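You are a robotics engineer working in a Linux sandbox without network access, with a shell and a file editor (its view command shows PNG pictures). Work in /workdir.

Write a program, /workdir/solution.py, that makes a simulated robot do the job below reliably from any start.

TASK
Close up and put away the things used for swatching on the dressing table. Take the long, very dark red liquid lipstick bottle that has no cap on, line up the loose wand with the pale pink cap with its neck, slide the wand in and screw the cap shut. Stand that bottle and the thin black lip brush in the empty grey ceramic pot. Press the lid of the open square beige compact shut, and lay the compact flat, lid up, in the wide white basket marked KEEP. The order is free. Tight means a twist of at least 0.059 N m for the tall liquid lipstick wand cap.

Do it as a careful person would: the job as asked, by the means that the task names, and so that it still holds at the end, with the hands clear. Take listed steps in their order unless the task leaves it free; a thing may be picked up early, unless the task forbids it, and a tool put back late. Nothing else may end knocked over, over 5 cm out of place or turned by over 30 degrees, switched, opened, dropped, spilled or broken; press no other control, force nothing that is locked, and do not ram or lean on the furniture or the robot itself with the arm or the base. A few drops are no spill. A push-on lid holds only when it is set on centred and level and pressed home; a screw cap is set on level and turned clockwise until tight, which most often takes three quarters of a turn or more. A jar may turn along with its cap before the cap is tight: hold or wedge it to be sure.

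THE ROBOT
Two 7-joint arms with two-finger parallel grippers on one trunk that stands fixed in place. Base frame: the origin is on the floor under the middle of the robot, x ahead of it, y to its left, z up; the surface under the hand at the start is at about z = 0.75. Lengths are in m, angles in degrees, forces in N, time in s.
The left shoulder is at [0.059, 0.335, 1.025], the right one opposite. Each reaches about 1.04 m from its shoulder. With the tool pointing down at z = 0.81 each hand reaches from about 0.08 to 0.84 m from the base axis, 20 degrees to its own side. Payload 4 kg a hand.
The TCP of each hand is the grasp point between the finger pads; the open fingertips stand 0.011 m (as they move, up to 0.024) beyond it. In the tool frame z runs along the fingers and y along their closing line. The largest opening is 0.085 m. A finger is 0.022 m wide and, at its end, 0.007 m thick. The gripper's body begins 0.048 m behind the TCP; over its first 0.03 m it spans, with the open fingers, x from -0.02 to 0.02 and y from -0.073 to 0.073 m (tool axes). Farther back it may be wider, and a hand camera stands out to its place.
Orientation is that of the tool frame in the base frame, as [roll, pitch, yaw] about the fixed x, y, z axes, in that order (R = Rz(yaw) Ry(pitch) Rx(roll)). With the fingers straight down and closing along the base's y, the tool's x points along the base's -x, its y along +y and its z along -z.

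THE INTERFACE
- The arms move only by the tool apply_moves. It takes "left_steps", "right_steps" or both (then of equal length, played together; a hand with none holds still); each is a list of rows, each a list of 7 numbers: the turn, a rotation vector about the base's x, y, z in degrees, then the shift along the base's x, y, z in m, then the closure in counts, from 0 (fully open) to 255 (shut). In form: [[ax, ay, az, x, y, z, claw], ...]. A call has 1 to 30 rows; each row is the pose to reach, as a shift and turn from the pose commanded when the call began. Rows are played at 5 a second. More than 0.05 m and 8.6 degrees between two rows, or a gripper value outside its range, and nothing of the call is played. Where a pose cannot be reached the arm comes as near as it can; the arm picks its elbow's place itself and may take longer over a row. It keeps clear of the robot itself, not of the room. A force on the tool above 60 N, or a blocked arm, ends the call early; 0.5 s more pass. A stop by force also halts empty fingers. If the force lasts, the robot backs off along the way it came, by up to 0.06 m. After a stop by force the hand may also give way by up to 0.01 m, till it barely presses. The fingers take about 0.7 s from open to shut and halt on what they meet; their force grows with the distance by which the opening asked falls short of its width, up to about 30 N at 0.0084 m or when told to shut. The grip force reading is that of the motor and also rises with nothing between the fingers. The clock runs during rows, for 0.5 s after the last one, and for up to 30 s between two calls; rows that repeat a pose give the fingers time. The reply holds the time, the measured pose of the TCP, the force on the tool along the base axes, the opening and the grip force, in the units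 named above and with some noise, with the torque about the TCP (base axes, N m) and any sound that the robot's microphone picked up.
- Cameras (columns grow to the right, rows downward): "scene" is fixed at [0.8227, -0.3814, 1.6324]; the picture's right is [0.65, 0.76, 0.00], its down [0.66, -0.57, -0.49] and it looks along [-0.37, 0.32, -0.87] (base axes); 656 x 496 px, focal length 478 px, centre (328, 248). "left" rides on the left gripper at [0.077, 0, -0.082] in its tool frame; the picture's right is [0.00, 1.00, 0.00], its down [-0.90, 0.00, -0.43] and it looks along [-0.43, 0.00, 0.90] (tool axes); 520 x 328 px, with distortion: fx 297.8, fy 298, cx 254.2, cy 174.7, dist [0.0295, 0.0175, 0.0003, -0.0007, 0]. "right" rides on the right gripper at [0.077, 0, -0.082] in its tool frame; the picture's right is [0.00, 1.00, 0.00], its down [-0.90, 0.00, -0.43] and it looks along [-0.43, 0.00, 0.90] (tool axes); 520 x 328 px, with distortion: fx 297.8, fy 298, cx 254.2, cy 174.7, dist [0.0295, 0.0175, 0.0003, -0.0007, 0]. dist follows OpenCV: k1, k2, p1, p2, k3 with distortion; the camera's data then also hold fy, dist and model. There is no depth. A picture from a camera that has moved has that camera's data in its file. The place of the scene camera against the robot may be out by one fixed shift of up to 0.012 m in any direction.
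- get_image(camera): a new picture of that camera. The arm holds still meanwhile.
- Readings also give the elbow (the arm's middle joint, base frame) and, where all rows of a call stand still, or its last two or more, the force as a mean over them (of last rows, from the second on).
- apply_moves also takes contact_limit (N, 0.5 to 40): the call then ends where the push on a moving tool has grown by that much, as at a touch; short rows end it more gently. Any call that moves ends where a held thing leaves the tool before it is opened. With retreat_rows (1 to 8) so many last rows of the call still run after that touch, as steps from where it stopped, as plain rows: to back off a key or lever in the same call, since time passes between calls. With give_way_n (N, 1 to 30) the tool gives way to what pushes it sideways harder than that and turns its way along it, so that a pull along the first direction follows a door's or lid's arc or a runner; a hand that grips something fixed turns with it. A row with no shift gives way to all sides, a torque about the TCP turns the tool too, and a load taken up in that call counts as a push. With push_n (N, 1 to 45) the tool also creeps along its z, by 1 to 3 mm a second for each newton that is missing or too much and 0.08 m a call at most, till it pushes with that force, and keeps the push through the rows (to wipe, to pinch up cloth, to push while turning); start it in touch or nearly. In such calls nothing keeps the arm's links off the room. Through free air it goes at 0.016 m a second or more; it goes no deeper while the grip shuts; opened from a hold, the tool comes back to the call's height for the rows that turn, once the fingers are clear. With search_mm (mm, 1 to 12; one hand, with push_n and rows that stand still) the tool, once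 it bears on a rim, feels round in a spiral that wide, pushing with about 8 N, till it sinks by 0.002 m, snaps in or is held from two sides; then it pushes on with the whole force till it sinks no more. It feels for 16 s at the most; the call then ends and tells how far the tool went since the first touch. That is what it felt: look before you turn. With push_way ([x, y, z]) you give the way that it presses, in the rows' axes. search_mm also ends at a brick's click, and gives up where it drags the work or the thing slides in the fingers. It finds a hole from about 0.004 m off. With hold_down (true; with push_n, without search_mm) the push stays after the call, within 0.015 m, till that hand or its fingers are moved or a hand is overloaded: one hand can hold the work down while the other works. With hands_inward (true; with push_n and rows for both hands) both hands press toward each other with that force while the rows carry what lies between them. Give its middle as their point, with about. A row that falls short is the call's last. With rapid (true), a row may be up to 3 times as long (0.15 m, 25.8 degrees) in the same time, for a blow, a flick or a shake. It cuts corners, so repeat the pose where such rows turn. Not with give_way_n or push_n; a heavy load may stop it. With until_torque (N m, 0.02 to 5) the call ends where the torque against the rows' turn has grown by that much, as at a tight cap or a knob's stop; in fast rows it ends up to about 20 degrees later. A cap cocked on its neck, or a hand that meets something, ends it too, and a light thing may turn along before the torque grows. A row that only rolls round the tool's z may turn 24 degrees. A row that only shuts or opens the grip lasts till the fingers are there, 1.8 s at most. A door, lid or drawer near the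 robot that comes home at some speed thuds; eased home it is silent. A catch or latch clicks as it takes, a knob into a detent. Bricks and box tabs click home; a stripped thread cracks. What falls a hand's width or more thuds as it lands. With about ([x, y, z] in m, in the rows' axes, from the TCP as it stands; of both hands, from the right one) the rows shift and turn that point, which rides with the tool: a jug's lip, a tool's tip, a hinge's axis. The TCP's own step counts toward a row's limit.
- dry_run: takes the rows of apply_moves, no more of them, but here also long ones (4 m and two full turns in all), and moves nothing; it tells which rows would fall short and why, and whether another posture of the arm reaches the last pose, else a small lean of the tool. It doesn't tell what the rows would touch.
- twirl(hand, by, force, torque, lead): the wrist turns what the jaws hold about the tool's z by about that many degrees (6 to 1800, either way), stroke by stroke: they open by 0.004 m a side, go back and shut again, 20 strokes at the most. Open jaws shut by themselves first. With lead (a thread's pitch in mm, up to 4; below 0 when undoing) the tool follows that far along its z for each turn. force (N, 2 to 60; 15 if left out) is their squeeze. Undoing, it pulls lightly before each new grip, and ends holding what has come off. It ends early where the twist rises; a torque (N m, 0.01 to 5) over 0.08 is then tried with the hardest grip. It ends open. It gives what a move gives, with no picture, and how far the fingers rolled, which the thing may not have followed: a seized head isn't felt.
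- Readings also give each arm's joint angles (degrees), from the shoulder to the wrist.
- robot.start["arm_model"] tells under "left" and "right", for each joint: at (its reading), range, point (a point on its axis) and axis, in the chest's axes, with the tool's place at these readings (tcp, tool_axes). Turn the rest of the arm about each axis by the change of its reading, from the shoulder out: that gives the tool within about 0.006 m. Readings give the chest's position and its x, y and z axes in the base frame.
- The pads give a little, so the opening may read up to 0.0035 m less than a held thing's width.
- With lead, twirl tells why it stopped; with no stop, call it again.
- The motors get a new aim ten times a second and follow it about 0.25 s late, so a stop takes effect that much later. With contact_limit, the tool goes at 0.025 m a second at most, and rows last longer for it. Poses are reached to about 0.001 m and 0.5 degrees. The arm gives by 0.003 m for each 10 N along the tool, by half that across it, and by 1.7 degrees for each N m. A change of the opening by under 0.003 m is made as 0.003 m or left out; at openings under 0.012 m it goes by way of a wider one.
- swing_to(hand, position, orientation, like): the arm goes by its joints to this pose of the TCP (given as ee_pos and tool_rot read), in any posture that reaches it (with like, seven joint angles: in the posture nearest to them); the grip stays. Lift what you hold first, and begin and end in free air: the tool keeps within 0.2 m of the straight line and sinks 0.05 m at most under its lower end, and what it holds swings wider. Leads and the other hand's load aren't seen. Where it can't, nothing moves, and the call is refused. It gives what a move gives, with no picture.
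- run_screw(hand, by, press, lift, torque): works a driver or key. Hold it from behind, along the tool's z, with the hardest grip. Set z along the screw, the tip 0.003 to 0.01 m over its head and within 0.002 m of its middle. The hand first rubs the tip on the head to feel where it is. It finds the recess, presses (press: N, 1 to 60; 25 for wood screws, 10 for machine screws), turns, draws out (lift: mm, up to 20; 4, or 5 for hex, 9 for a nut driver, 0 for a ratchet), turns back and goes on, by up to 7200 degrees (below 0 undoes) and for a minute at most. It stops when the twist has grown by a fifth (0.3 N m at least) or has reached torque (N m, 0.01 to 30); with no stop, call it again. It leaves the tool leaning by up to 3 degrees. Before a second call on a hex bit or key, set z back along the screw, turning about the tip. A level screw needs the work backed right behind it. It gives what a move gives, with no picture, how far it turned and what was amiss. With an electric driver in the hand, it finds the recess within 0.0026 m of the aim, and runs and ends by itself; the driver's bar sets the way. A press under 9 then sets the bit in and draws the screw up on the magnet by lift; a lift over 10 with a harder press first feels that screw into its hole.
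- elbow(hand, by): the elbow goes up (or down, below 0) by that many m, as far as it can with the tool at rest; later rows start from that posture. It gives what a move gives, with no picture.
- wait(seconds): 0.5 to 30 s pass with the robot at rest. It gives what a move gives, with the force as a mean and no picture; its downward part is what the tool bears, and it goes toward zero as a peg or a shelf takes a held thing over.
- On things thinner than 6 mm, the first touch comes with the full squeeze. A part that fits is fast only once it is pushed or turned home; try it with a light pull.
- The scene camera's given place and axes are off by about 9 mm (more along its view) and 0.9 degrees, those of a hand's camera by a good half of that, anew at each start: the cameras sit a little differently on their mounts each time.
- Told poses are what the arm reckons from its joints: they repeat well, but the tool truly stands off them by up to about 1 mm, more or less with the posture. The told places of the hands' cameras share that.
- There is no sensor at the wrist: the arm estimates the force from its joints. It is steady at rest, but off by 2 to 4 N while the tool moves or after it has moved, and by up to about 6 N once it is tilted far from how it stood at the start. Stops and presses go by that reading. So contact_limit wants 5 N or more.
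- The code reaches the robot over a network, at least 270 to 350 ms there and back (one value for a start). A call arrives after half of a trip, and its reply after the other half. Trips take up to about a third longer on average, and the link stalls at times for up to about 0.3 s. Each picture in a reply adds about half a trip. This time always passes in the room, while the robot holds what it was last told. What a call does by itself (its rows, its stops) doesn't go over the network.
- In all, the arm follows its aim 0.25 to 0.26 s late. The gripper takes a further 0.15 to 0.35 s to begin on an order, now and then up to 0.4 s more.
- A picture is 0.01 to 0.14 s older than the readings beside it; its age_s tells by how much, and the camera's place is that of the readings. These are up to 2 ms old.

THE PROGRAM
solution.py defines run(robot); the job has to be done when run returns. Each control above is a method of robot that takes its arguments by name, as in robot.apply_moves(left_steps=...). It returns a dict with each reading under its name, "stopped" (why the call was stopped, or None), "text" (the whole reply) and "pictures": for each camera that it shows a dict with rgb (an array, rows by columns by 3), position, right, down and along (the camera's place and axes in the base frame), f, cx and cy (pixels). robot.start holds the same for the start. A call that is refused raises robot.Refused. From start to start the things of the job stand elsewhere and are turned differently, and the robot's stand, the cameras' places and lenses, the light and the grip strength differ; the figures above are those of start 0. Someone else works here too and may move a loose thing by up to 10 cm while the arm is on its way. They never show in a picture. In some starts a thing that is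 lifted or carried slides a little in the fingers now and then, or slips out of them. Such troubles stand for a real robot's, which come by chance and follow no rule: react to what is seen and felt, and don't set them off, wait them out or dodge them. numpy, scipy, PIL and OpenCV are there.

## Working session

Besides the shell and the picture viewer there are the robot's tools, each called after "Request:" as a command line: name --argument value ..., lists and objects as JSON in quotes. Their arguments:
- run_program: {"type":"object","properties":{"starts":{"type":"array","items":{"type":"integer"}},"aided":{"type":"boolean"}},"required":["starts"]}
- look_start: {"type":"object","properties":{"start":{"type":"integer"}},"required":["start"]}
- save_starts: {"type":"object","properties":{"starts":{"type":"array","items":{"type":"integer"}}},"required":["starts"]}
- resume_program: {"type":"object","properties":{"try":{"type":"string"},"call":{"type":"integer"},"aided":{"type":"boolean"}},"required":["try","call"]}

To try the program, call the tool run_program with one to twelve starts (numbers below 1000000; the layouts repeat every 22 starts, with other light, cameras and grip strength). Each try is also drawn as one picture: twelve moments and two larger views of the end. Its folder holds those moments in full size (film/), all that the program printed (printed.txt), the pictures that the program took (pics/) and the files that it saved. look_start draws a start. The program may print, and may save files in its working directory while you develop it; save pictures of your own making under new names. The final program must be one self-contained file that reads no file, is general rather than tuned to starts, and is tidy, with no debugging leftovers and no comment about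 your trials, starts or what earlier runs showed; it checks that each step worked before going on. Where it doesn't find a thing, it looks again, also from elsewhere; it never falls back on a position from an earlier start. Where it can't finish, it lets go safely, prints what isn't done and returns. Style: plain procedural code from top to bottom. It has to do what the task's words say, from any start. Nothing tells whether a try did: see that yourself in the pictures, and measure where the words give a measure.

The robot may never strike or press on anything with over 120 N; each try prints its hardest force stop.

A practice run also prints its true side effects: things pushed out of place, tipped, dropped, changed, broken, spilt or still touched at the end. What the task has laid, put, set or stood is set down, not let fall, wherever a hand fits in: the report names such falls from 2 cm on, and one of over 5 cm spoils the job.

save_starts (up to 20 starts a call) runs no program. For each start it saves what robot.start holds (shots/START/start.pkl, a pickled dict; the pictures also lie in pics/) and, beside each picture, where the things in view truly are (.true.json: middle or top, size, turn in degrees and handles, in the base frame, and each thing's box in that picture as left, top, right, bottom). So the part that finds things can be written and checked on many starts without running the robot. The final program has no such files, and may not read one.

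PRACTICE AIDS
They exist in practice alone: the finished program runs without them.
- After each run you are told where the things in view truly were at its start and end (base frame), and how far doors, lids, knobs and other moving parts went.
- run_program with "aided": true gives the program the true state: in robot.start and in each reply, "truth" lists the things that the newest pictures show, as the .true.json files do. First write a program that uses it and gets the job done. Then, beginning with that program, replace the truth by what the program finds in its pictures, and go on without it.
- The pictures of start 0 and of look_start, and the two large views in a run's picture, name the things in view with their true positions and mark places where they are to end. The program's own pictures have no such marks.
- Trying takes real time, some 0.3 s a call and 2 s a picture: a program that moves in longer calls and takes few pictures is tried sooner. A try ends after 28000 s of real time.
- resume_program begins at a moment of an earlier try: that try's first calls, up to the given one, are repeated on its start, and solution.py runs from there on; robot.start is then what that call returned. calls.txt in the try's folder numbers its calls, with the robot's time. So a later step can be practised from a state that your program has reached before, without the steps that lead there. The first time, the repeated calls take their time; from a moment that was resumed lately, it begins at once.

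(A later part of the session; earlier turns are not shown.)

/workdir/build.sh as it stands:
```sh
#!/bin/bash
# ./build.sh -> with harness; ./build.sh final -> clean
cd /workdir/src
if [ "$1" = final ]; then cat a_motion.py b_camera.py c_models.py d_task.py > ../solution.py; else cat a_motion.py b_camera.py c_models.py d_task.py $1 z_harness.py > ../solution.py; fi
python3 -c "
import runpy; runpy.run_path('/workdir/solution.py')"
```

```bash
cd /workdir && cat src/b_camera.py src/c_models.py
```

```text
# ---------------------------------------------------------------- hand cameras

def project(view, points):
    """Pixel (column, row) of each point."""
    c = (points - view["position"]) @ view["axes"]
    depth = np.maximum(c[..., 2], 0.005)
    x, y = c[..., 0] / depth, c[..., 1] / depth
    k1, k2, p1, p2, k3 = view.get("dist", np.zeros(5))
    r2 = np.minimum(x * x + y * y, 2.0)
    gain = 1 + r2 * (k1 + r2 * (k2 + r2 * k3)) + 2 * p1 * np.clip(y, -2, 2) + 2 * p2 * np.clip(x, -2, 2)
    return np.stack([view["cx"] + view["f"] * (x * gain + p2 * r2),
                     view["cy"] + view.get("fy", view["f"]) * (y * gain + p1 * r2)], axis=-1)


def sample(image, pixels):
    """The image's values at these pixels; nan outside it."""
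    return map_coordinates(image, [pixels[..., 1], pixels[..., 0]], order=1, cval=np.nan)


def in_tool_frame(hand, picture):
    p, axes = pose(hand)
    return dict(picture, position=(picture["position"] - p) @ axes,
                axes=axes.T @ np.column_stack([picture["right"], picture["down"], picture["along"]]))


def pad_edges(opening):
    """Points on the inner outline of both finger pads, and the outline's direction there."""
    tip, corner = fingertip(opening), np.radians([15, 30, 45, 60, 75])
    x = np.r_[np.full(10, -0.011), np.linspace(-0.006, 0.006, 10), -0.007 - 0.004 * np.sin(corner)]
    z = np.r_[np.linspace(-0.02, -0.005, 10), np.zeros(10), -0.004 + 0.004 * np.cos(corner)] + tip
    slope = np.r_[np.full(10, np.pi / 2), np.zeros(10), corner]
    points = np.column_stack([x, x * 0 + opening / 2, z])
    ways = np.column_stack([np.cos(slope), x * 0, np.sin(slope)])
    return np.vstack([points, points * [1, -1, 1]]), np.vstack([ways, -ways])


def find_mount(shots):
    """How far a camera sits off its told place, from its own fingers in (tool frame view, opening) pairs."""
    greys = [cv2.GaussianBlur(view["rgb"].mean(axis=2), (0, 0), 1) for view, _ in shots]

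    def contrast(millimetres, reach):
        total = 0
        for (view, opening), grey in zip(shots, greys):
            points, ways = pad_edges(opening)
            points = points - millimetres[..., None, :] / 1000
            at = project(view, points)
            normal = unit(project(view, points + 1e-4 * ways) - at)[..., ::-1] * [1, -1]
            total += np.nan_to_num(sample(grey, at + reach * normal) - sample(grey, at - reach * normal)).mean(axis=-1)
        return total

    grid = np.array(list(itertools.product(np.arange(-13.5, 14, 1.5), repeat=3)))
    best = grid[np.argmax(contrast(grid, 3))]
    for reach in (2, 1):
        best = climb(lambda offsets: contrast(offsets, reach), best, np.full(3, 0.5))
    return best / 1000


def climb(score, start, steps, halvings=4):
    """Pattern search for the peak of a score that takes many parameter sets at once."""
    around = np.array(list(itertools.product((0, -1, 1), repeat=len(start))))
    for _ in range(60):
        trials = start + around * steps
        scores = score(trials)
        start = trials[np.argmax(scores)]
        if np.argmax(scores) == 0:
            steps, halvings = np.divide(steps, 2), halvings - 1
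            if halvings == 0:
                break
    return start


def box_mask(view, boxes):
    """Where these boxes, each given by its corners, lie in the picture."""
    mask = np.zeros(view["rgb"].shape[:2], np.uint8)
    for corners in boxes:
        if ((corners - view["position"]) @ view["axes"][:, 2]).mean() > 0.02:
            cv2.fillConvexPoly(mask, cv2.convexHull(np.round(project(view, corners)).astype(np.int32)), 1)
    return cv2.dilate(mask, np.ones((5, 5), np.uint8)) > 0


def finger_corners(hand):
    p, axes = pose(hand)
    boxes = hand_boxes(readings[hand + "_grip_width"])[:4]
    boxes[3, 0, 1] = boxes[0, 0, 1]
    return [p + (np.array(list(itertools.product(*box.T))) * [1, side, 1]) @ axes.T
            for box in boxes for side in (1, -1)]


def ramp(values, zero, one):
    return np.clip((values - zero) / (one - zero), 0, 1)


def table_grid(first_x, last_x, half_y, z, step):
    return np.array(np.meshgrid(np.arange(first_x, last_x, step), np.arange(-half_y, half_y, step), z)).T[0]


def table_colour(view, rgb):
    pixels = project(view, table_grid(facts["edge"], 0.7, 0.42, TABLE, 0.008)).reshape(-1, 2).astype(int)
    pixels = pixels[((pixels >= 0) & (pixels < rgb.shape[1::-1])).all(axis=1)]
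    colours = rgb[pixels[:, 1], pixels[:, 0]] if len(pixels) > 50 else rgb.reshape(-1, 3)
    grey = colours.mean(axis=1)
    return np.median(colours[grey >= 0.7 * np.percentile(grey, 90)], axis=0) + 1e-3


def disc(radius):
    return cv2.getStructuringElement(cv2.MORPH_ELLIPSE, (2 * radius + 1,) * 2)


def colour_maps(view):
    """How well each pixel fits each colour, from 0 to 1, with the table top taken as white."""
    rgb = cv2.GaussianBlur(view["rgb"].astype(np.float32), (0, 0), 0.6)
    local = (rgb + 8) / (cv2.medianBlur(np.ascontiguousarray(view["rgb"]), 31) + np.float32(8))
    rgb /= table_colour(view, rgb)
    soft = cv2.GaussianBlur(rgb, (0, 0), 1.0)
    grey = rgb.mean(axis=2)
    warm = (soft[..., 0] - soft[..., 1:].mean(axis=2)) / (soft.mean(axis=2) + 0.2)
    ridge = grey / (cv2.GaussianBlur(grey, (0, 0), 4) + 1e-3) - 1
    glint = ramp(cv2.morphologyEx(grey, cv2.MORPH_TOPHAT, disc(4)), 0.04, 0.12)
    glare = ramp(cv2.morphologyEx(grey, cv2.MORPH_TOPHAT, np.ones((45, 45))), 0.12, 0.25) * ramp(grey, 1.05, 1.2)
    matt, darkest = cv2.morphologyEx(grey, cv2.MORPH_OPEN, disc(3)), cv2.erode(grey, disc(8))
    ink = ramp(matt - darkest, 0.22, 0.12) * ramp(darkest, 0.62, 0.45) * ramp(warm, 0.15, 0.09)
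    light, tinted, orange = ramp(grey, 0.4, 0.62), ramp(warm, 0.035, 0.1), ramp(warm, 0.3, 0.39)
    wine = tinted * ramp(grey, 0.7, 0.45) * (1 - orange)
    metal = tinted * ramp(grey, 0.3, 0.48) * (1 - orange)
    metal = np.maximum(metal, np.maximum(glint, glare) * cv2.dilate(metal, disc(4)))
    shiny = 1 - (1 - tinted) * (1 - glare)
    case = ramp(warm, 0.08, 0.17) * np.maximum(ramp(grey, 0.35, 0.55), ramp(warm, 0.19, 0.23))
    cream = ramp(cv2.GaussianBlur(local[..., 0] - local[..., 2], (0, 0), 0.8), 0.015, 0.045)
    stem = np.maximum(cream, ramp(local.mean(axis=2), 0.75, 0.6))
    return {
        "any": np.ones_like(grey), "light": light, "dark": 1 - light, "dusky": ramp(grey, 0.8, 0.5),
        "neutral": 1 - tinted, "plain": light * (1 - tinted), "black": (1 - light) * ramp(warm, 0.15, 0.09),
        "wine": np.maximum(wine, glint * cv2.dilate(wine, disc(4))),
        "metal": metal, "shiny": shiny, "dull": 1 - shiny,
        "ink": ink, "not ink": (1 - ink) * ramp(grey, 0.25, 0.45), "stem": stem, "bare": 1 - stem,
        "case": case, "not case": 1 - case, "beige": case * (1 - orange), "orange": orange,
        "brown": ramp(warm, 0.16, 0.26),
        "rim": ramp(ridge, 0.01, 0.12) * light * (1 - tinted), "even": ramp(ridge, 0.08, 0.0)}


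def make_view(hand, picture):
    """A picture with its camera's true place and its colour maps, blank where the hand's own fingers show."""
    view = dict(picture, position=picture["position"] + pose(hand)[1] @ mounts[hand],
                axes=np.column_stack([picture["right"], picture["down"], picture["along"]]))
    hidden = box_mask(view, finger_corners(hand))
    hidden[:2] = True
    view["colours"] = {name: np.where(hidden, np.nan, fit) for name, fit in colour_maps(view).items()}
    return view


# ---------------------------------------------------------------- what the things look like
# A model is a list of parts (weight, colour inside, colour outside, points, outward normals, depth).
# Flat things have x, y, z from the middle of their foot. Rods have x from their first end, y across
# the line of sight, z toward the camera, and a fourth number for how far a round end face bulges.

def flanks(weight, inside, outside, first, last, radius, last_radius=None):
    along = np.linspace(first, last, 8)
    radii = np.linspace(radius, last_radius or radius, 8)
    points = np.array([[s, side * r, 0, 0] for s, r in zip(along, radii) for side in (-1, 1)])
    return weight, inside, outside, points, np.sign(points) * [0, 1, 0, 0], 0.7 * radii.min()


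def end_face(weight, inside, outside, at, way, radius):
    points = np.array([[at, k * radius, 0, way * radius * np.sqrt(1 - k * k)] for k in (-0.5, -0.2, 0.2, 0.5)])
    return weight, inside, outside, points, np.array([way, 0, 0, 0]), 0.004


def seam(weight, inside, outside, at, radius):
    points = np.array([[at, k * radius, radius * np.sqrt(1 - k * k), 0] for k in (-0.4, 0, 0.4)])
    return weight, inside, outside, points, np.array([1, 0, 0, 0]), 0.004


def patch(weight, colour, points):
    return weight, colour, "any", np.array(points, float), 0, 0


def stripe(weight, colour, first, last, offsets=(0,)):
    return patch(weight, colour, [[s, y, 0, 0] for s in np.linspace(first, last, 8) for y in offsets])


def square_edge(weight, inside, outside, half, z, half_depth=None):
    square = rectangle(1, 1, 0, 7).reshape(4, 7, 3)[:, 1:-1].reshape(-1, 3)
    return weight, inside, outside, square * [half_depth or half, half, 0] + z * UP, np.trunc(square), 0.008


def models():
    neck = [flanks(2, "black", "light", 0.0865, 0.091, 0.0042), end_face(1, "black", "light", 0.092, 1, 0.004)]
    stem = [flanks(2, "stem", "bare", 0.084, 0.091, 0.002), flanks(2, "stem", "bare", 0.06, 0.08, 0.0015),
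            end_face(1, "stem", "bare", 0.094, 1, 0.001)]
    butt = end_face(1, "dusky", "light", 0.001, -1, 0.002)
    rim = rectangle(*np.subtract(BASKET_HALF, 0.0043), BASKET_HEIGHT, 14).reshape(4, 14, 3)[:, 1:-1]
    _, _, _, edge, out, depth = square_edge(0, "", "", COMPACT_HALF, COMPACT_BASE)
    edge, out = edge[out[:, 0] >= 0], out[out[:, 0] >= 0]
    return {
        "bottle": [flanks(3, "wine", "neutral", 0.01, 0.078, 0.007), end_face(1, "wine", "neutral", 0.006, -1, 0.006),
                   *neck, stripe(2, "dark", 0.083, 0.09), stripe(1, "neutral", 0.097, 0.105)],
        "capped bottle": [flanks(3, "wine", "neutral", 0.01, 0.076, 0.007),
                          flanks(3, "metal", "neutral", 0.088, 0.105, 0.0085),
                          end_face(1, "metal", "neutral", 0.108, 1, 0.0085), stripe(1, "neutral", -0.018, -0.01)],
        "upright capped bottle": [patch(1, "shiny", circle(0.004, 0.106, 8)),
                                  (2, "shiny", "dull", circle(0.0085, 0.106, 16), circle(1, 0, 16), 0.004)],
        "held bottle": neck + [flanks(2, "dark", "light", 0.062, 0.08, 0.0078)],
        "held wand": stem,
        "foot of capped bottle": [flanks(2, "dark", "light", 0.009, 0.06, 0.0074),
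                                  end_face(2, "dark", "light", 0.001, -1, 0.005)],
        "foot of brush": [flanks(2, "ink", "not ink", 0.006, 0.055, 0.0021, 0.0033), butt],
        "top of capped bottle": [flanks(3, "shiny", "dull", 0.088, 0.105, 0.0085),
                                 end_face(2, "shiny", "dull", 0.108, 1, 0.0085)],
        "top of brush": [stripe(1, "black", 0.07, 0.095), stripe(1, "shiny", 0.11, 0.13),
                         stripe(1, "brown", 0.134, 0.142), stripe(1, "neutral", 0.11, 0.14, [-0.0075]),
                         stripe(1, "neutral", 0.11, 0.14, [0.0075])],
        "wand": [flanks(4, "metal", "neutral", 0.002, 0.021, 0.0085), flanks(2, "stem", "bare", 0.032, 0.058, 0.0015),
                 *stem, end_face(1, "metal", "neutral", 0, -1, 0.0085),
                 stripe(2, "plain", 0.04, 0.096, (-0.007, 0.007))],
        "brush": [flanks(2, "ink", "not ink", 0.06, 0.1, 0.0027, 0.0025),
                  flanks(2, "ink", "not ink", 0.006, 0.055, 0.0017, 0.0026), butt,
                  seam(1, "black", "metal", 0.105, 0.003), stripe(1, "metal", 0.11, 0.125),
                  stripe(1, "light", 0, 0.09, (-0.009, 0.009))],
        "compact": [patch(2, "beige", rectangle(0.014, 0.014, COMPACT_SHUT, 3)),
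                    square_edge(4, "beige", "not case", COMPACT_HALF, COMPACT_SHUT - 0.003)],
        "upright compact": [patch(2, "case", rectangle(0.004, 0.028, 2 * COMPACT_HALF, 5)),
                            square_edge(1, "case", "not case", COMPACT_HALF, 2 * COMPACT_HALF, COMPACT_SHUT / 2)],
        "open compact": [patch(2, "case", rectangle(0.02, 0.02, COMPACT_BASE, 3)),
                         patch(1, "orange", rectangle(0.016, 0.016, COMPACT_BASE, 3)),
                         square_edge(1, "orange", "beige", 0.024, COMPACT_BASE),
                         (2, "case", "not case", edge, out, depth),
                         patch(3, "case", open_lid(edge - 0.002 * out + 0.003 * UP))],
        "pot": [patch(1, "dusky", circle(0.012, POT_HEIGHT, 8)),
                patch(3, "rim", circle(POT_BORE + 0.002, POT_HEIGHT)),
                patch(1, "even", circle(POT_BORE - 0.003, POT_HEIGHT))],
        "basket": [patch(1, "rim", side) for side in rim]}


MODELS = models()


def match(view, name, origins, ways, margin, colours=None, prune=False):
    """How well a thing fits the picture (0 to 1) at each origin and direction, probed margin from its outline."""
    colours = colours or view["colours"]
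    rod = MODELS[name][0][3].shape[1] == 4
    sides = unit(np.cross(view["position"] - origins if rod else UP, ways))
    axes = np.stack([ways, sides, np.cross(ways, sides)], axis=1)
    camera = np.einsum("nij,nj->ni", axes, view["position"] - origins)
    whole = sum(part[0] for part in MODELS[name])
    scores, live = np.ones(len(origins)), np.arange(len(origins))

    def probe(colour, points):
        world = origins[live, None] + points[:, :3] @ axes[live]
        if rod:
            bulge = points[:, 3] * np.minimum(abs(points[:, 0] - camera[live, :1]) / camera[live, 2:], 3)
            world += bulge[..., None] * ways[live, None]
        return sample(colours[colour], project(view, world))

    for index, (weight, inside, outside, points, normals, depth) in enumerate(MODELS[name]):
        fits = probe(inside, points - normals * min(margin, depth))
        if outside != "any":
            fits *= probe(outside, points + normals * margin)
        if rod:     # Its ends may stick out over the table's edge, where the floor's colours tell nothing.
            fits[origins[live, :1] + points[:, 0] * ways[live, :1] < facts["edge"]] = 0.85 if index else 0.3
        scores[live] *= (0.03 + 0.97 * np.nan_to_num(fits, nan=UNSEEN).mean(axis=1)) ** (weight / whole)
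        if prune:
            live = live[np.argsort(-scores[live])]
            keep = max(500, len(live) // (3 if index else 1))
            scores[live[keep:]], live = 0, live[:keep]
    return scores


def widened(view, name, pixels):
    """The colour maps of a model, spread out so that a rough guess fits as well."""
    blur = pixels / 2 or 1.3
    used = {colour for part in MODELS[name] for colour in part[1:3]}
    return {colour: cv2.GaussianBlur(cv2.dilate(np.nan_to_num(view["colours"][colour]), disc(pixels)), (0, 0), blur)
            * view["colours"]["any"] for colour in used}


def table_poses(name, trials):
    """Origins and directions for rows of (x, y, yaw), where x and y place the middle of the model's first part."""
    anchor = MODELS[name][0][3].mean(axis=0)
    ways = np.column_stack([np.cos(trials[:, 2]), np.sin(trials[:, 2]), np.zeros(len(trials))])
    points = np.column_stack([trials[:, :2], np.full(len(trials), TABLE + RADIUS.get(name, 0))])
    return points - anchor[0] * ways - anchor[1] * np.cross(UP, ways), ways


def fit_near(view, name, place):
    """The best fit of a thing on the table close to this place: (score, place)."""
    pixel = (view["position"][2] - TABLE) / view["f"]
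    spread = widened(view, name, int(0.0015 / pixel) + 1)
    best = np.r_[placed(MODELS[name][0][3].mean(axis=0)[:3], place)[:2], np.radians(azimuth_of(place[1]))]
    best = climb(lambda t: match(view, name, *table_poses(name, t), 0.003, spread), best, [0.003, 0.003, 0.05], 2)
    best = climb(lambda t: match(view, name, *table_poses(name, t), 1.5 * pixel), best, [0.001, 0.001, 0.015], 3)
    origins, ways = table_poses(name, best[None])
    return match(view, name, origins, ways, 0.003)[0], (origins[0], ways[0])


def find_on_table(view, name):
    """The best fit of a thing anywhere on the table: (score, place)."""
    pixel = (view["position"][2] - TABLE) / view["f"]
    _, colour, _, points, _, _ = MODELS[name][0]
    spots = table_grid(facts["edge"] - 0.02, facts["edge"] + 0.46, 0.5,
                       TABLE + RADIUS.get(name, 0) + points[0, 2], 0.005).reshape(-1, 3)
    spots = spots[sample(widened(view, name, int(0.0015 / pixel) + 1)[colour], project(view, spots)) > 0.5]
    if not len(spots):
        return 0.0, None
    yaws = np.radians([0.0] if name in ("pot", "upright capped bottle") else np.arange(0, 360, 6))
    trials = np.column_stack([np.repeat(spots[:, :2], len(yaws), axis=0), np.tile(yaws, len(spots))])
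    origins, ways = table_poses(name, trials)
    scores = match(view, name, origins, ways, 0.004, widened(view, name, int(0.005 / pixel) + 1), prune=True)
    fits = []
    for _ in range(8):
        best = np.argmax(scores)
        scores[(np.hypot(*(trials - trials[best])[:, :2].T) < 0.02) & (ways @ ways[best] > 0.9)] = 0
        fits.append(fit_near(view, name, (origins[best], ways[best])))
    return max(fits, key=lambda fit: fit[0])


def find_in_pot(view, name):
    """The best fit of a rod that stands or leans in the pot: the score, and its top from the pot's middle."""
    room = POT_BORE - RADIUS[name]
    feet = np.vstack([circle(room, POT_FLOOR, 24), circle(room / 2, POT_FLOOR, 12), [POT_FLOOR * UP]])
    mouth = table_grid(-room - 0.004, room + 0.004, room + 0.004, POT_HEIGHT, 0.0015).reshape(-1, 3)
    mouth = mouth[np.hypot(mouth[:, 0], mouth[:, 1]) < room + 0.004]
    ways, feet = unit(mouth - feet[:, None]).reshape(-1, 3), np.repeat(feet, len(mouth), axis=0)
    scores = match(view, "top of " + name, places["pot"][0] + feet, ways, 0.003)
    return scores.max(), (feet + LENGTH[name] * ways)[np.argmax(scores)]


def lid_up(view, place):
    """Whether the shut compact shows the pale lettering that runs across the middle of its lid."""
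    def band(x, way):
        points = placed(table_grid(x - 0.0025, x + 0.003, 0.017, COMPACT_SHUT, 0.0005), (place[0], way))
        return sample(view["rgb"][..., 1:].mean(axis=2), project(view, points)).mean()

    return any(band(0, way) > 1.016 * (band(-0.008, way) + band(0.008, way)) / 2
               for way in (place[1], np.cross(UP, place[1])))


def find_edge(views):
    """Where the table top begins, ahead of the robot."""
    grid = table_grid(0.2, 0.6, 0.35, TABLE, 0.003)
    plain = np.hstack([sample(view["colours"]["plain"], project(view, grid)) for view in views])
    share = np.nansum(plain, axis=1) / (np.isfinite(plain).sum(axis=1) + 10)
    return grid[np.argmin(np.cumsum(share - 0.4)), 0, 0]


def fit_hold(hand, views, model):
    """Measure how a rod sits in the hand: the fit, and how far its free end is from where it was taken to be."""
    name, origin, way = holds[hand]
    p, axes = pose(hand)
    grip = (0.016 * UP - origin) @ way
    across = np.cross(way, LEFT)

    def local(trials, camera=0):
        slide, sink, pitch, side, skew, discord = trials.T[:, :, None]
        ways = unit(way * np.cos(pitch) + across * np.sin(pitch) + LEFT * skew)
        return origin + grip * way + sink * across + side * LEFT + (slide + camera * discord - grip) * ways, ways

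    def fit(trials, margin, maps=(None, None)):
        fits = []
        for view, colours, camera in zip(views, maps, (1, -1) if len(views) == 2 else (0,)):
            origins, ways = local(trials, camera)
            fits.append(match(view, model, p + origins @ axes.T, ways @ axes.T, margin, colours))
        return np.prod(fits, axis=0) ** (1 / len(views))

    def merit(trials, margin, maps):
        squares = (trials / [0.008, 0.002, 0.12, 0.002, 0.03, 0.002]) ** 2
        doubt = np.sqrt(1 + squares[:, :3]).sum(axis=1) + squares[:, 3:].sum(axis=1) / 2
        return fit(trials, margin, maps) - 0.06 * doubt / len(views) ** 2

    rough, fine = ([widened(view, model, pixels) for view in views] for pixels in (4, 0))
    trials = np.array(list(itertools.product(np.arange(-0.03, 0.031, 0.003), (-0.003, 0, 0.003),
                                             np.arange(-0.9, 0.91, 0.03), (-0.002, 0, 0.002), [0], [0])))
    steps, peaks = np.array([0.001, 0.001, 0.015, 0.001, 0.015, 0.001]), []
    for best in (np.zeros(6), trials[np.argmax(merit(trials, 0.002, rough))]):
        best = climb(lambda t: merit(t, 0.002, rough), best, 2 * steps, 2)
        best = climb(lambda t: merit(t, 0.002, fine), best, steps, 2)
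        peaks.append(climb(lambda t: merit(t, 0.001, fine), best, steps / 2, 3))
    best = peaks[np.argmax(merit(np.array(peaks), 0.001, fine))][None]
    holds[hand] = (name, *(row[0] for row in local(best)))
    end = LENGTH[name] if way[0] > 0 else 0
    return fit(best, 0.002)[0], np.linalg.norm(holds[hand][1] + end * holds[hand][2] - origin - end * way)
```

```bash
cd /workdir && cat src/{a_motion,b_camera,c_models,d_task,z_harness,e_flip}.py > solution.py && python3 -c "
import runpy; runpy.run_path('/workdir/solution.py')" && cat src/z_harness.py && grep -n "left the tool" runs/026_start184/log.txt
```

```text
# ======== dev harness
import pickle as _pk, sys as _sys, traceback as _tb, time as _time
TRUE = {}
_LOG = []
_KEYS = {"tall liquid lipstick": "bot", "tall liquid lipstick wand cap": "wand", "lip brush": "brush", "brush pot": "pot", "blush compact": "cmp", "keep basket": "bas", "blush compact lid": "lid"}
def log(*a):
    with open("log.txt", "a") as f: print(*a, file=f)
def _stack():
    return ">".join(f.name for f in _tb.extract_stack() if f.filename == _stack.__code__.co_filename and f.name not in ("run", "_stack", "_take", "__init__", "move", "shift", "call", "<module>", "<listcomp>"))
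class _Proxy:
    def __init__(s, robot):
        s._r = robot; s.n = 0; s.Refused = robot.Refused; s.start = robot.start; s.last = {}; s.st = ""
        s._take("start", {}, robot.start)
    def _take(s, name, kw, r):
        for t in r.get("truth") or []:
            if "top" not in t: TRUE[t["name"]] = t
        st = _stack()
        hand = kw.get("hand") or kw.get("camera") or ("left" if "left_steps" in kw else "right")
        if hand == "scene": hand = "right"
        if name == "dry_run":
            log(f"   dry {st} {'SHORT' if any('fall short' in k for k in r) else 'ok'}"); return
        ch = []
        for k, short in _KEYS.items():
            t = TRUE.get(k)
            if t is None: continue
            v = (tuple(t["centre"]), t.get("yaw"), t.get("tilt")) if short != "lid" else t.get("now")
            if s.last.get(k) != v: ch.append(f"{short}{v}".replace(" ", "")); s.last[k] = v
        ex = {k: v for k, v in r.items() if k not in ("text", "pictures", "truth", "time", "stopped", "arm_model") and not any(x in k for x in ("ee_pos", "tool_rot", "ft_", "grip_", "joint", "elbow", "chest", "stopped in"))}
        if name == "get_image":
            log(f"{s.n:3d} PIC {hand} {st} {TAG[0]}", *ch)
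        else:
            log(f"{s.n:3d} t{r['time']:.0f} {'' if name == 'apply_moves' else name} {hand[0]} {st} p{r[hand + '_ee_pos']} F{r[hand + '_ft_force']} w{r[hand + '_grip_width']}/{r[hand + '_grip_force']} j{[int(a) for a in r[hand + '_joint angles']]}".replace(", ", ","), ("STOP:" + r["stopped"][:60]) if r.get("stopped") else "", ex or "", *ch)
        for cam, pic in (r.get("pictures") or {}).items():
            if cam == "scene" and name == "start": continue
            _pk.dump({"pic": pic, "cam": cam, "S": {k: v for k, v in {**readings, **r}.items() if k not in ("pictures", "text", "truth", "arm_model")}, "T": dict(TRUE), "stack": st, "places": dict(places), "holds": dict(holds), "facts": dict(facts), "mounts": dict(mounts), "tag": TAG[0]}, open(f"v{s.n:03d}{cam[0]}.pkl", "wb"))
        s.n += 1
    def __getattr__(s, name):
        def call(**kw):
            r = getattr(s._r, name)(**kw); s._take(name, kw, r); return r
        return call
TAG = [""]
_run = run
def run(robot):
    t = _time.process_time()
    _run(_Proxy(robot))
    log("FACTS", facts.get("turned"))
    log("END cpu", round(_time.process_time() - t, 1))

def _fmt(v):
    if isinstance(v, (tuple, list)): return "(" + ",".join(_fmt(x) for x in v) + ")"
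    if isinstance(v, dict) or callable(v) or isinstance(v, _Proxy): return "."
    if isinstance(v, np.ndarray): return str(np.round(v, 4).tolist()).replace(" ", "") if v.size <= 5 else "."
    if isinstance(v, float): return f"{v:.4f}"
    return str(v)
def _trace(name, extra=None):
    f = globals()[name]
    def call(*a, **k):
        r = f(*a, **k); log("    =", name, _fmt(a), "->", _fmt(r), extra(a, r) if extra else ""); return r
    globals()[name] = call
def _holdinfo(a, r):
    h = a[0]; n = holds[h][0]; k = {"wand": "tall liquid lipstick wand cap", "brush": "lip brush"}.get(n, "tall liquid lipstick")
    c = held(h, LENGTH[n if n != "capped bottle" else "bottle"] / 2)[0]
    return _fmt(holds[h][1:]) + (" err" + _fmt((c - TRUE[k]["centre"]).round(4) * 1000) if k in TRUE else "")
for _n in "find_mount find_edge best_of still_there feel take lay lay_ready shut_compact stow_compact compact_plan work_spot line_up insert_wand twist_cap seat_cap tighten_cap lower_into_pot screw_cap close_lipstick stand_in_pot find_in_pot free_place".split():
    if _n in globals(): _trace(_n)
_trace("fit_hold", _holdinfo)
_fit_near = fit_near
def fit_near(*a):
    r = _fit_near(*a)
    if "find_on_table" not in _stack(): log("    = fit_near", _fmt(a), "->", _fmt(r))
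    return r

_match = match
def match(view, name, o, w, margin, *a, **k):
    r = _match(view, name, o, w, margin, *a, **k)
    if margin == 0.003 and name.startswith("foot"): log("    = outside", name, _fmt(float(r[0])))
    return r
179:127 t261  r attempt>close_lipstick>screw_cap p[0.492,-0.1884,0.8144] F[0.5,-2.5,-0.6] w0.0/27.3 j[-59,88,-71,109,25,31,94] STOP:stopped in row 8 (right hand): the held thing left the tool;  bot((0.512,-0.178,0.758),-151.0,90) wand((0.504,-0.164,0.758),-151.0,90)
```

Request:
run_program --starts '[164,167,175]' --aided true

```text
start 164: the program ran to its end; ended at 250 s after 116 calls; force stops 0; side effects: none; picture: runs/027_start164/film.png
truly, at the start (base frame, m): lip brush middle [0.403, -0.23, 0.753], turned -90.0 degrees; tall liquid lipstick middle [0.434, 0.1, 0.758], turned -90.0 degrees; blush compact lid middle [0.408, -0.059, 0.793], turned to 80.0 degrees (shut 0.0, open 135.0); blush compact middle [0.388, -0.083, 0.754], turned -39.0 degrees; keep basket top [0.643, 0.119, 0.752], turned -178.0 degrees; tall liquid lipstick wand cap middle [0.485, 0.24, 0.758], turned -90.0 degrees; keep basket middle [0.643, 0.119, 0.778], turned -178.0 degrees; brush pot middle [0.689, -0.26, 0.792], turned -101.0 degrees; round liquid lipstick wand cap middle [0.66, 0.382, 0.758], turned -139.0 degrees; round liquid lipstick middle [0.646, 0.399, 0.758], turned -139.0 degrees; cooler door middle [0.787, -0.365, 0.88], turned to 0.0 degrees (shut 0.0, open 115.0); swatch tile middle [0.785, 0.293, 0.753], turned 0.0 degrees; lipstick carton flap middle [0.659, 0.498, 0.832], turned to -0.0 degrees (shut 0.0, open 170.0); lipstick carton flap middle [0.686, 0.5, 0.832], turned to -0.0 degrees (shut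 0.0, open 170.0); lipstick carton middle [0.659, 0.498, 0.792], turned -86.0 degrees; clear-topped lipstick cap middle [0.65, 0.52, 0.803], turned -86.0 degrees
truly, at the end (base frame, m): lip brush middle [0.403, -0.23, 0.753], turned -90.0 degrees; brush pot top [0.689, -0.26, 0.754], turned -101.0 degrees; tall liquid lipstick middle [0.434, 0.1, 0.758], turned -90.0 degrees; blush compact lid middle [0.643, 0.121, 0.764], turned to -0.0 degrees (shut 0.0, open 135.0); blush compact middle [0.643, 0.121, 0.757], turned 92.0 degrees; keep basket top [0.643, 0.119, 0.752], turned -178.0 degrees; tall liquid lipstick wand cap middle [0.485, 0.24, 0.758], turned -90.0 degrees; lipstick carton flap middle [0.659, 0.498, 0.832], turned to -0.0 degrees (shut 0.0, open 170.0); round liquid lipstick middle [0.646, 0.399, 0.758], turned -139.0 degrees; clear-topped lipstick cap middle [0.65, 0.52, 0.803], turned -86.0 degrees; lipstick carton flap middle [0.686, 0.5, 0.832], turned to -0.0 degrees (shut 0.0, open 170.0); lipstick carton middle [0.659, 0.498, 0.792], turned -86.0 degrees; clear-topped lipstick cap middle [0.649, 0.539, 0.803], turned -86.0 degrees; clear-topped lipstick cap middle [0.646, 0.561, 0.803], turned -86.0 degrees; round liquid lipstick wand cap middle [0.66, 0.382, 0.758], turned -139.0 degrees; clear-topped lipstick cap middle [0.67, 0.541, 0.803], turned -90.0 degrees
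truly, parts that move: blush compact lid turns from 0 (shut) to 135 (open) degrees: 80 at the start, -0 to 80 on the way, -0 at the end; cooler door turns from 0 (shut) to 115 (open) degrees: 0 at the start, 0 to 0 on the way, 0 at the end; lipstick carton flap turns from 0 (shut) to 170 (open) degrees: -0 at the start, -0 to -0 on the way, -0 at the end; lipstick carton flap turns from 0 (shut) to 170 (open) degrees: -0 at the start, -0 to -0 on the way, -0 at the end; parcel scale tare button slides from 0 (shut) to 2 (open) mm: -0 at the start, -0 to -0 on the way, -0 at the end; lipstick carton flap turns from 0 (shut) to 170 (open) degrees: -0 at the start, -0 to -0 on the way, -0 at the end; right unit top drawer slides from 0 (shut) to 400 (open) mm: 0 at the start, 0 to 0 on the way, 0 at the end; right unit second drawer slides from 0 (shut) to 400 (open) mm: 0 at the start, 0 to 0 on the way, 0 at the end
Done.

start 167: the program ran to its end; ended at 279 s after 128 calls; force stops 0; side effects: none; picture: runs/027_start167/film.png
truly, at the start (base frame, m): lip brush middle [0.403, -0.28, 0.753], turned -90.0 degrees; brush pot top [0.621, -0.237, 0.754], turned -11.0 degrees; tall liquid lipstick middle [0.434, 0.05, 0.758], turned -90.0 degrees; blush compact lid middle [0.517, -0.075, 0.793], turned to 80.0 degrees (shut 0.0, open 135.0); blush compact middle [0.49, -0.059, 0.754], turned -121.0 degrees; keep basket top [0.651, 0.025, 0.752], turned 83.0 degrees; brush pot middle [0.621, -0.237, 0.792], turned -11.0 degrees; tall liquid lipstick wand cap middle [0.485, 0.19, 0.758], turned -90.0 degrees; cooler door middle [0.787, -0.415, 0.88], turned to 0.0 degrees (shut 0.0, open 115.0); keep basket middle [0.651, 0.025, 0.778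], turned 83.0 degrees; parcel scale tare button middle [0.829, -0.13, 0.769], slid to -0.0 (shut 0.0, open 0.002); round liquid lipstick wand cap middle [0.66, 0.332, 0.758], turned -139.0 degrees; round liquid lipstick middle [0.646, 0.349, 0.758], turned -139.0 degrees; desk calendar middle [0.87, -0.255, 0.785], turned -90.0 degrees
truly, at the end (base frame, m): lip brush middle [0.403, -0.28, 0.753], turned -90.0 degrees; tall liquid lipstick middle [0.434, 0.05, 0.758], turned -90.0 degrees; blush compact lid middle [0.633, 0.066, 0.764], turned to -0.0 degrees (shut 0.0, open 135.0); blush compact middle [0.633, 0.066, 0.757], turned -7.0 degrees; keep basket top [0.651, 0.025, 0.752], turned 83.0 degrees; tall liquid lipstick wand cap middle [0.485, 0.19, 0.758], turned -90.0 degrees; brush pot middle [0.621, -0.237, 0.792], turned -11.0 degrees; round liquid lipstick middle [0.646, 0.349, 0.758], turned -139.0 degrees; round liquid lipstick wand cap middle [0.66, 0.332, 0.758], turned -139.0 degrees; cooler door middle [0.787, -0.415, 0.88], turned to 0.0 degrees (shut 0.0, open 115.0)
truly, parts that move: blush compact lid turns from 0 (shut) to 135 (open) degrees: 80 at the start, -0 to 80 on the way, -0 at the end; cooler door turns from 0 (shut) to 115 (open) degrees: 0 at the start, 0 to 0 on the way, 0 at the end; parcel scale tare button slides from 0 (shut) to 2 (open) mm: -0 at the start, -0 to -0 on the way, -0 at the end; lipstick carton flap turns from 0 (shut) to 170 (open) degrees: -0 at the start, -0 to -0 on the way, -0 at the end; lipstick twist barrel turns from 0 (shut) to 360 (open) degrees: -0 at the start, -0 to -0 on the way, -0 at the end; lipstick carton flap turns from 0 (shut) to 170 (open) degrees: -0 at the start, -0 to -0 on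 the way, -0 at the end; lipstick twist barrel turns from 0 (shut) to 360 (open) degrees: -0 at the start, -0 to -0 on the way, -0 at the end; lipstick carton flap turns from 0 (shut) to 170 (open) degrees: -0 at the start, -0 to -0 on the way, -0 at the end
Done.

start 175: the program ran to its end; ended at 283 s after 128 calls; force stops 0; side effects: none; picture: runs/027_start175/film.png
truly, at the start (base frame, m): lip brush middle [0.453, -0.23, 0.753], turned -90.0 degrees; brush pot top [0.786, -0.14, 0.754], turned 155.0 degrees; tall liquid lipstick middle [0.484, 0.1, 0.758], turned -90.0 degrees; blush compact lid middle [0.575, -0.167, 0.793], turned to 80.0 degrees (shut 0.0, open 135.0); blush compact middle [0.544, -0.169, 0.754], turned -86.0 degrees; keep basket top [0.696, 0.066, 0.752], turned 105.0 degrees; tall liquid lipstick wand cap middle [0.535, 0.24, 0.758], turned -90.0 degrees; keep basket middle [0.696, 0.066, 0.778], turned 105.0 degrees; cooler door middle [0.837, -0.365, 0.88], turned to 0.0 degrees (shut 0.0, open 115.0); brush pot middle [0.786, -0.14, 0.792], turned 155.0 degrees; right unit top drawer middle [0.655, -0.29, 0.612], slid to 0.0 (shut 0.0, open 0.4)
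truly, at the end (base frame, m): lip brush middle [0.453, -0.23, 0.753], turned -90.0 degrees; brush pot top [0.786, -0.14, 0.754], turned 155.0 degrees; tall liquid lipstick middle [0.484, 0.1, 0.758], turned -90.0 degrees; blush compact lid middle [0.669, 0.103, 0.764], turned to -0.0 degrees (shut 0.0, open 135.0); blush compact middle [0.669, 0.103, 0.757], turned -75.0 degrees; keep basket top [0.696, 0.066, 0.752], turned 105.0 degrees; tall liquid lipstick wand cap middle [0.535, 0.24, 0.758], turned -90.0 degrees; round liquid lipstick middle [0.695, 0.399, 0.758], turned -139.0 degrees; lipstick carton middle [0.709, 0.498, 0.792], turned -86.0 degrees; round liquid lipstick wand cap middle [0.71, 0.382, 0.758], turned -139.0 degrees; lipstick carton middle [0.735, 0.5, 0.792], turned -86.0 degrees; give away basket middle [0.53, 0.7, 0.778], turned -90.0 degrees; lip stain basket middle [0.715, 0.6, 0.778], turned -86.0 degrees; cooler door middle [0.837, -0.365, 0.88], turned to 0.0 degrees (shut 0.0, open 115.0)
truly, parts that move: blush compact lid turns from 0 (shut) to 135 (open) degrees: 80 at the start, -0 to 80 on the way, -0 at the end; cooler door turns from 0 (shut) to 115 (open) degrees: 0 at the start, 0 to 0 on the way, 0 at the end; right unit top drawer slides from 0 (shut) to 400 (open) mm: 0 at the start, 0 to 0 on the way, 0 at the end; lipstick carton flap turns from 0 (shut) to 170 (open) degrees: -0 at the start, -0 to -0 on the way, -0 at the end; parcel scale tare button slides from 0 (shut) to 2 (open) mm: -0 at the start, -0 to -0 on the way, -0 at the end
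Done.
```

```bash
cd /workdir && for s in 164 167 175; do echo == $s; grep -c "turn_over" runs/027_start$s/log.txt; grep -E "lid_up|left the tool|= stow_compact" runs/027_start$s/log.txt | cut -c1-160; done; ./build.sh final; wc -l solution.py; grep -n -i -E "harness|faulty|truth|pickle|open\(|log\(" solution.py; awk 'length>120' solution.py | wc -l; cp solution.py solution_final_028.py
```

```text
== 164
9
    = lid_up 1 True
    = stow_compact (.) -> False 
    = lid_up 2 False
 75 t163  l attempt>stow_compact>turn_over>travel p[0.4849,0.0127,0.9084] F[1.0,-0.8,0.4] w0.036/2.0 j[-41,103,-83,107,20,23,81] STOP:stopped in row 22 (left ha
    = stow_compact (.) -> False 
    = lid_up 3 True
 94 t204  l attempt>stow_compact>take p[0.3779,0.0549,0.7662] F[0.0,1.4,-1.0] w0.0823/0.0 j[22,42,-26,110,32,33,56] STOP:stopped in row 1 (left hand): the held 
    = lid_up 4 True
    = stow_compact (.) -> True 
    = lid_up 5 True
== 167
15
    = lid_up 1 True
    = stow_compact (.) -> False 
    = lid_up 2 False
    = stow_compact (.) -> False 
    = lid_up 3 True
    = lid_up 4 True
    = stow_compact (.) -> True 
    = lid_up 5 True
== 175
14
    = lid_up 1 True
    = stow_compact (.) -> False 
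    = lid_up 2 False
    = stow_compact (.) -> False 
    = lid_up 3 True
    = lid_up 4 True
    = stow_compact (.) -> True 
    = lid_up 5 True
1397 solution.py
0
```

```bash
cd /workdir && grep -nE "^ ?(7[2-9]|9[0-9]|10[0-3]) " runs/027_start164/log.txt | cut -c1-300; cmp solution.py solution_final_028.py && echo same
```

```text
103: 72 t153  l attempt>stow_compact>take p[0.5114,-0.1012,0.7673] F[0.5,-0.1,-0.2] w0.0823/0.1 j[40,58,-6,63,6,58,-48]  
104: 73 t155  l attempt>stow_compact>take>set_fingers p[0.5119,-0.1016,0.7672] F[0.1,-0.1,-0.1] w0.0679/23.4 j[40,58,-6,63,6,58,-48]  {'right_mean force': [2.88, -0.33, 0.69]}
106: 74 t158  l attempt>stow_compact>turn_over>travel>rise p[0.5114,-0.1014,0.8796] F[0.1,-0.1,-0.9] w0.0679/23.7 j[40,51,-6,57,5,71,-47]   cmp((0.513,-0.101,0.873),1.0,180)
107: 75 t163  l attempt>stow_compact>turn_over>travel p[0.4849,0.0127,0.9084] F[1.0,-0.8,0.4] w0.036/2.0 j[-41,103,-83,107,20,23,81] STOP:stopped in row 22 (left hand): the held thing left the tool; {'heard': 'thud'} cmp((0.38,0.057,0.754),51.0,0)
109: 76 t165  l attempt>free_hands>release>set_fingers p[0.485,0.0127,0.9085] F[0.9,-1.0,0.7] w0.0792/0.0 j[-41,103,-83,107,20,23,81]  {'right_mean force': [2.62, 0.02, 0.32]}
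110: 77 t170  l attempt>free_hands>park>travel p[0.4201,0.3803,1.0002] F[1.1,-0.9,-0.3] w0.0792/0.0 j[-45,15,-47,102,12,66,-5]  
111: 78 t174 swing_to l attempt>free_hands>park>unwind p[0.4203,0.3798,0.9999] F[0.3,-0.6,-0.7] w0.0792/0.1 j[-6,10,1,103,0,66,8]  
112: 79 t177  r attempt>stow_compact>locate>confirm>look_down>travel p[0.4503,-0.0057,0.9232] F[1.0,-0.6,1.8] w0.0852/0.0 j[57,24,8,105,26,36,-69]  
130: 90 PIC left attempt>stow_compact>take>look>photograph 
133: 91 t198  l attempt>stow_compact>take p[0.3792,0.055,0.7925] F[-1.7,0.6,0.9] w0.0852/0.1 j[20,40,-29,109,30,37,59]  
134: 92 t200  l attempt>stow_compact>take>feel p[0.3789,0.0542,0.7701] F[0.4,0.4,-0.7] w0.0852/0.1 j[22,42,-26,110,32,34,57]  
135: 93 t202  l attempt>stow_compact>take>feel p[0.3805,0.0535,0.7613] F[-0.5,1.5,2.2] w0.0835/3.0 j[23,43,-25,110,33,33,56] STOP:stopped in row 9 (left hand): the force on the tool changed  
137: 94 t204  l attempt>stow_compact>take p[0.3779,0.0549,0.7662] F[0.0,1.4,-1.0] w0.0823/0.0 j[22,42,-26,110,32,33,56] STOP:stopped in row 1 (left hand): the held thing left the tool;  
138: 95 t206  l attempt>stow_compact>take>set_fingers p[0.3781,0.0546,0.767] F[-0.5,2.3,2.5] w0.0684/23.7 j[22,42,-26,110,32,34,56]  {'right_mean force': [0.97, -0.33, 0.52]}
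140: 96 t207  l attempt>stow_compact>rise p[0.3776,0.0549,0.8406] F[0.4,0.0,-1.0] w0.0684/24.1 j[18,35,-32,107,26,44,62]   cmp((0.379,0.057,0.828),51.0,0)
141: 97 t213  l attempt>stow_compact>lay>carry><genexpr> p[0.6428,0.1184,0.8192] F[-1.1,-0.5,-1.6] w0.0684/23.7 j[10,56,-21,62,19,64,56]   cmp((0.643,0.121,0.806),91.0,0)
142: 98 t216  l attempt>stow_compact>lay>feel p[0.6439,0.1173,0.7783] F[0.0,0.4,0.3] w0.0684/23.2 j[11,59,-20,64,20,60,55]   cmp((0.644,0.12,0.765),92.0,0)
143: 99 t218  l attempt>stow_compact>lay>feel p[0.6433,0.1172,0.7697] F[-0.7,0.3,0.4] w0.0684/23.1 j[11,59,-20,64,20,59,55] STOP:stopped in row 8 (left hand): the force on the tool changed   cmp((0.643,0.12,0.757),91.0,0)
145:100 t219  l attempt>stow_compact>lay p[0.643,0.1183,0.7702] F[-0.2,-0.1,-0.7] w0.0684/23.5 j[10,59,-20,64,20,59,55]   cmp((0.643,0.121,0.758),91.0,0)
146:101 t220  l attempt>stow_compact>lay>release>set_fingers p[0.6431,0.1182,0.7704] F[-0.2,-0.1,-0.2] w0.0792/0.0 j[11,59,-20,64,20,59,55]  {'right_mean force': [0.49, -1.14, 0.25]} cmp((0.643,0.121,0.757),92.0,0)
147:102 t222  l attempt>stow_compact>lay p[0.6428,0.1182,0.8307] F[-0.1,0.0,-1.5] w0.0792/0.0 j[10,55,-21,62,19,65,56]  
149:103 t223  l attempt>stow_compact>seen_in_basket>look_down>travel>rise p[0.643,0.1175,0.8808] F[-1.0,0.2,-1.3] w0.0852/0.1 j[10,52,-21,58,17,72,57]  
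same
```

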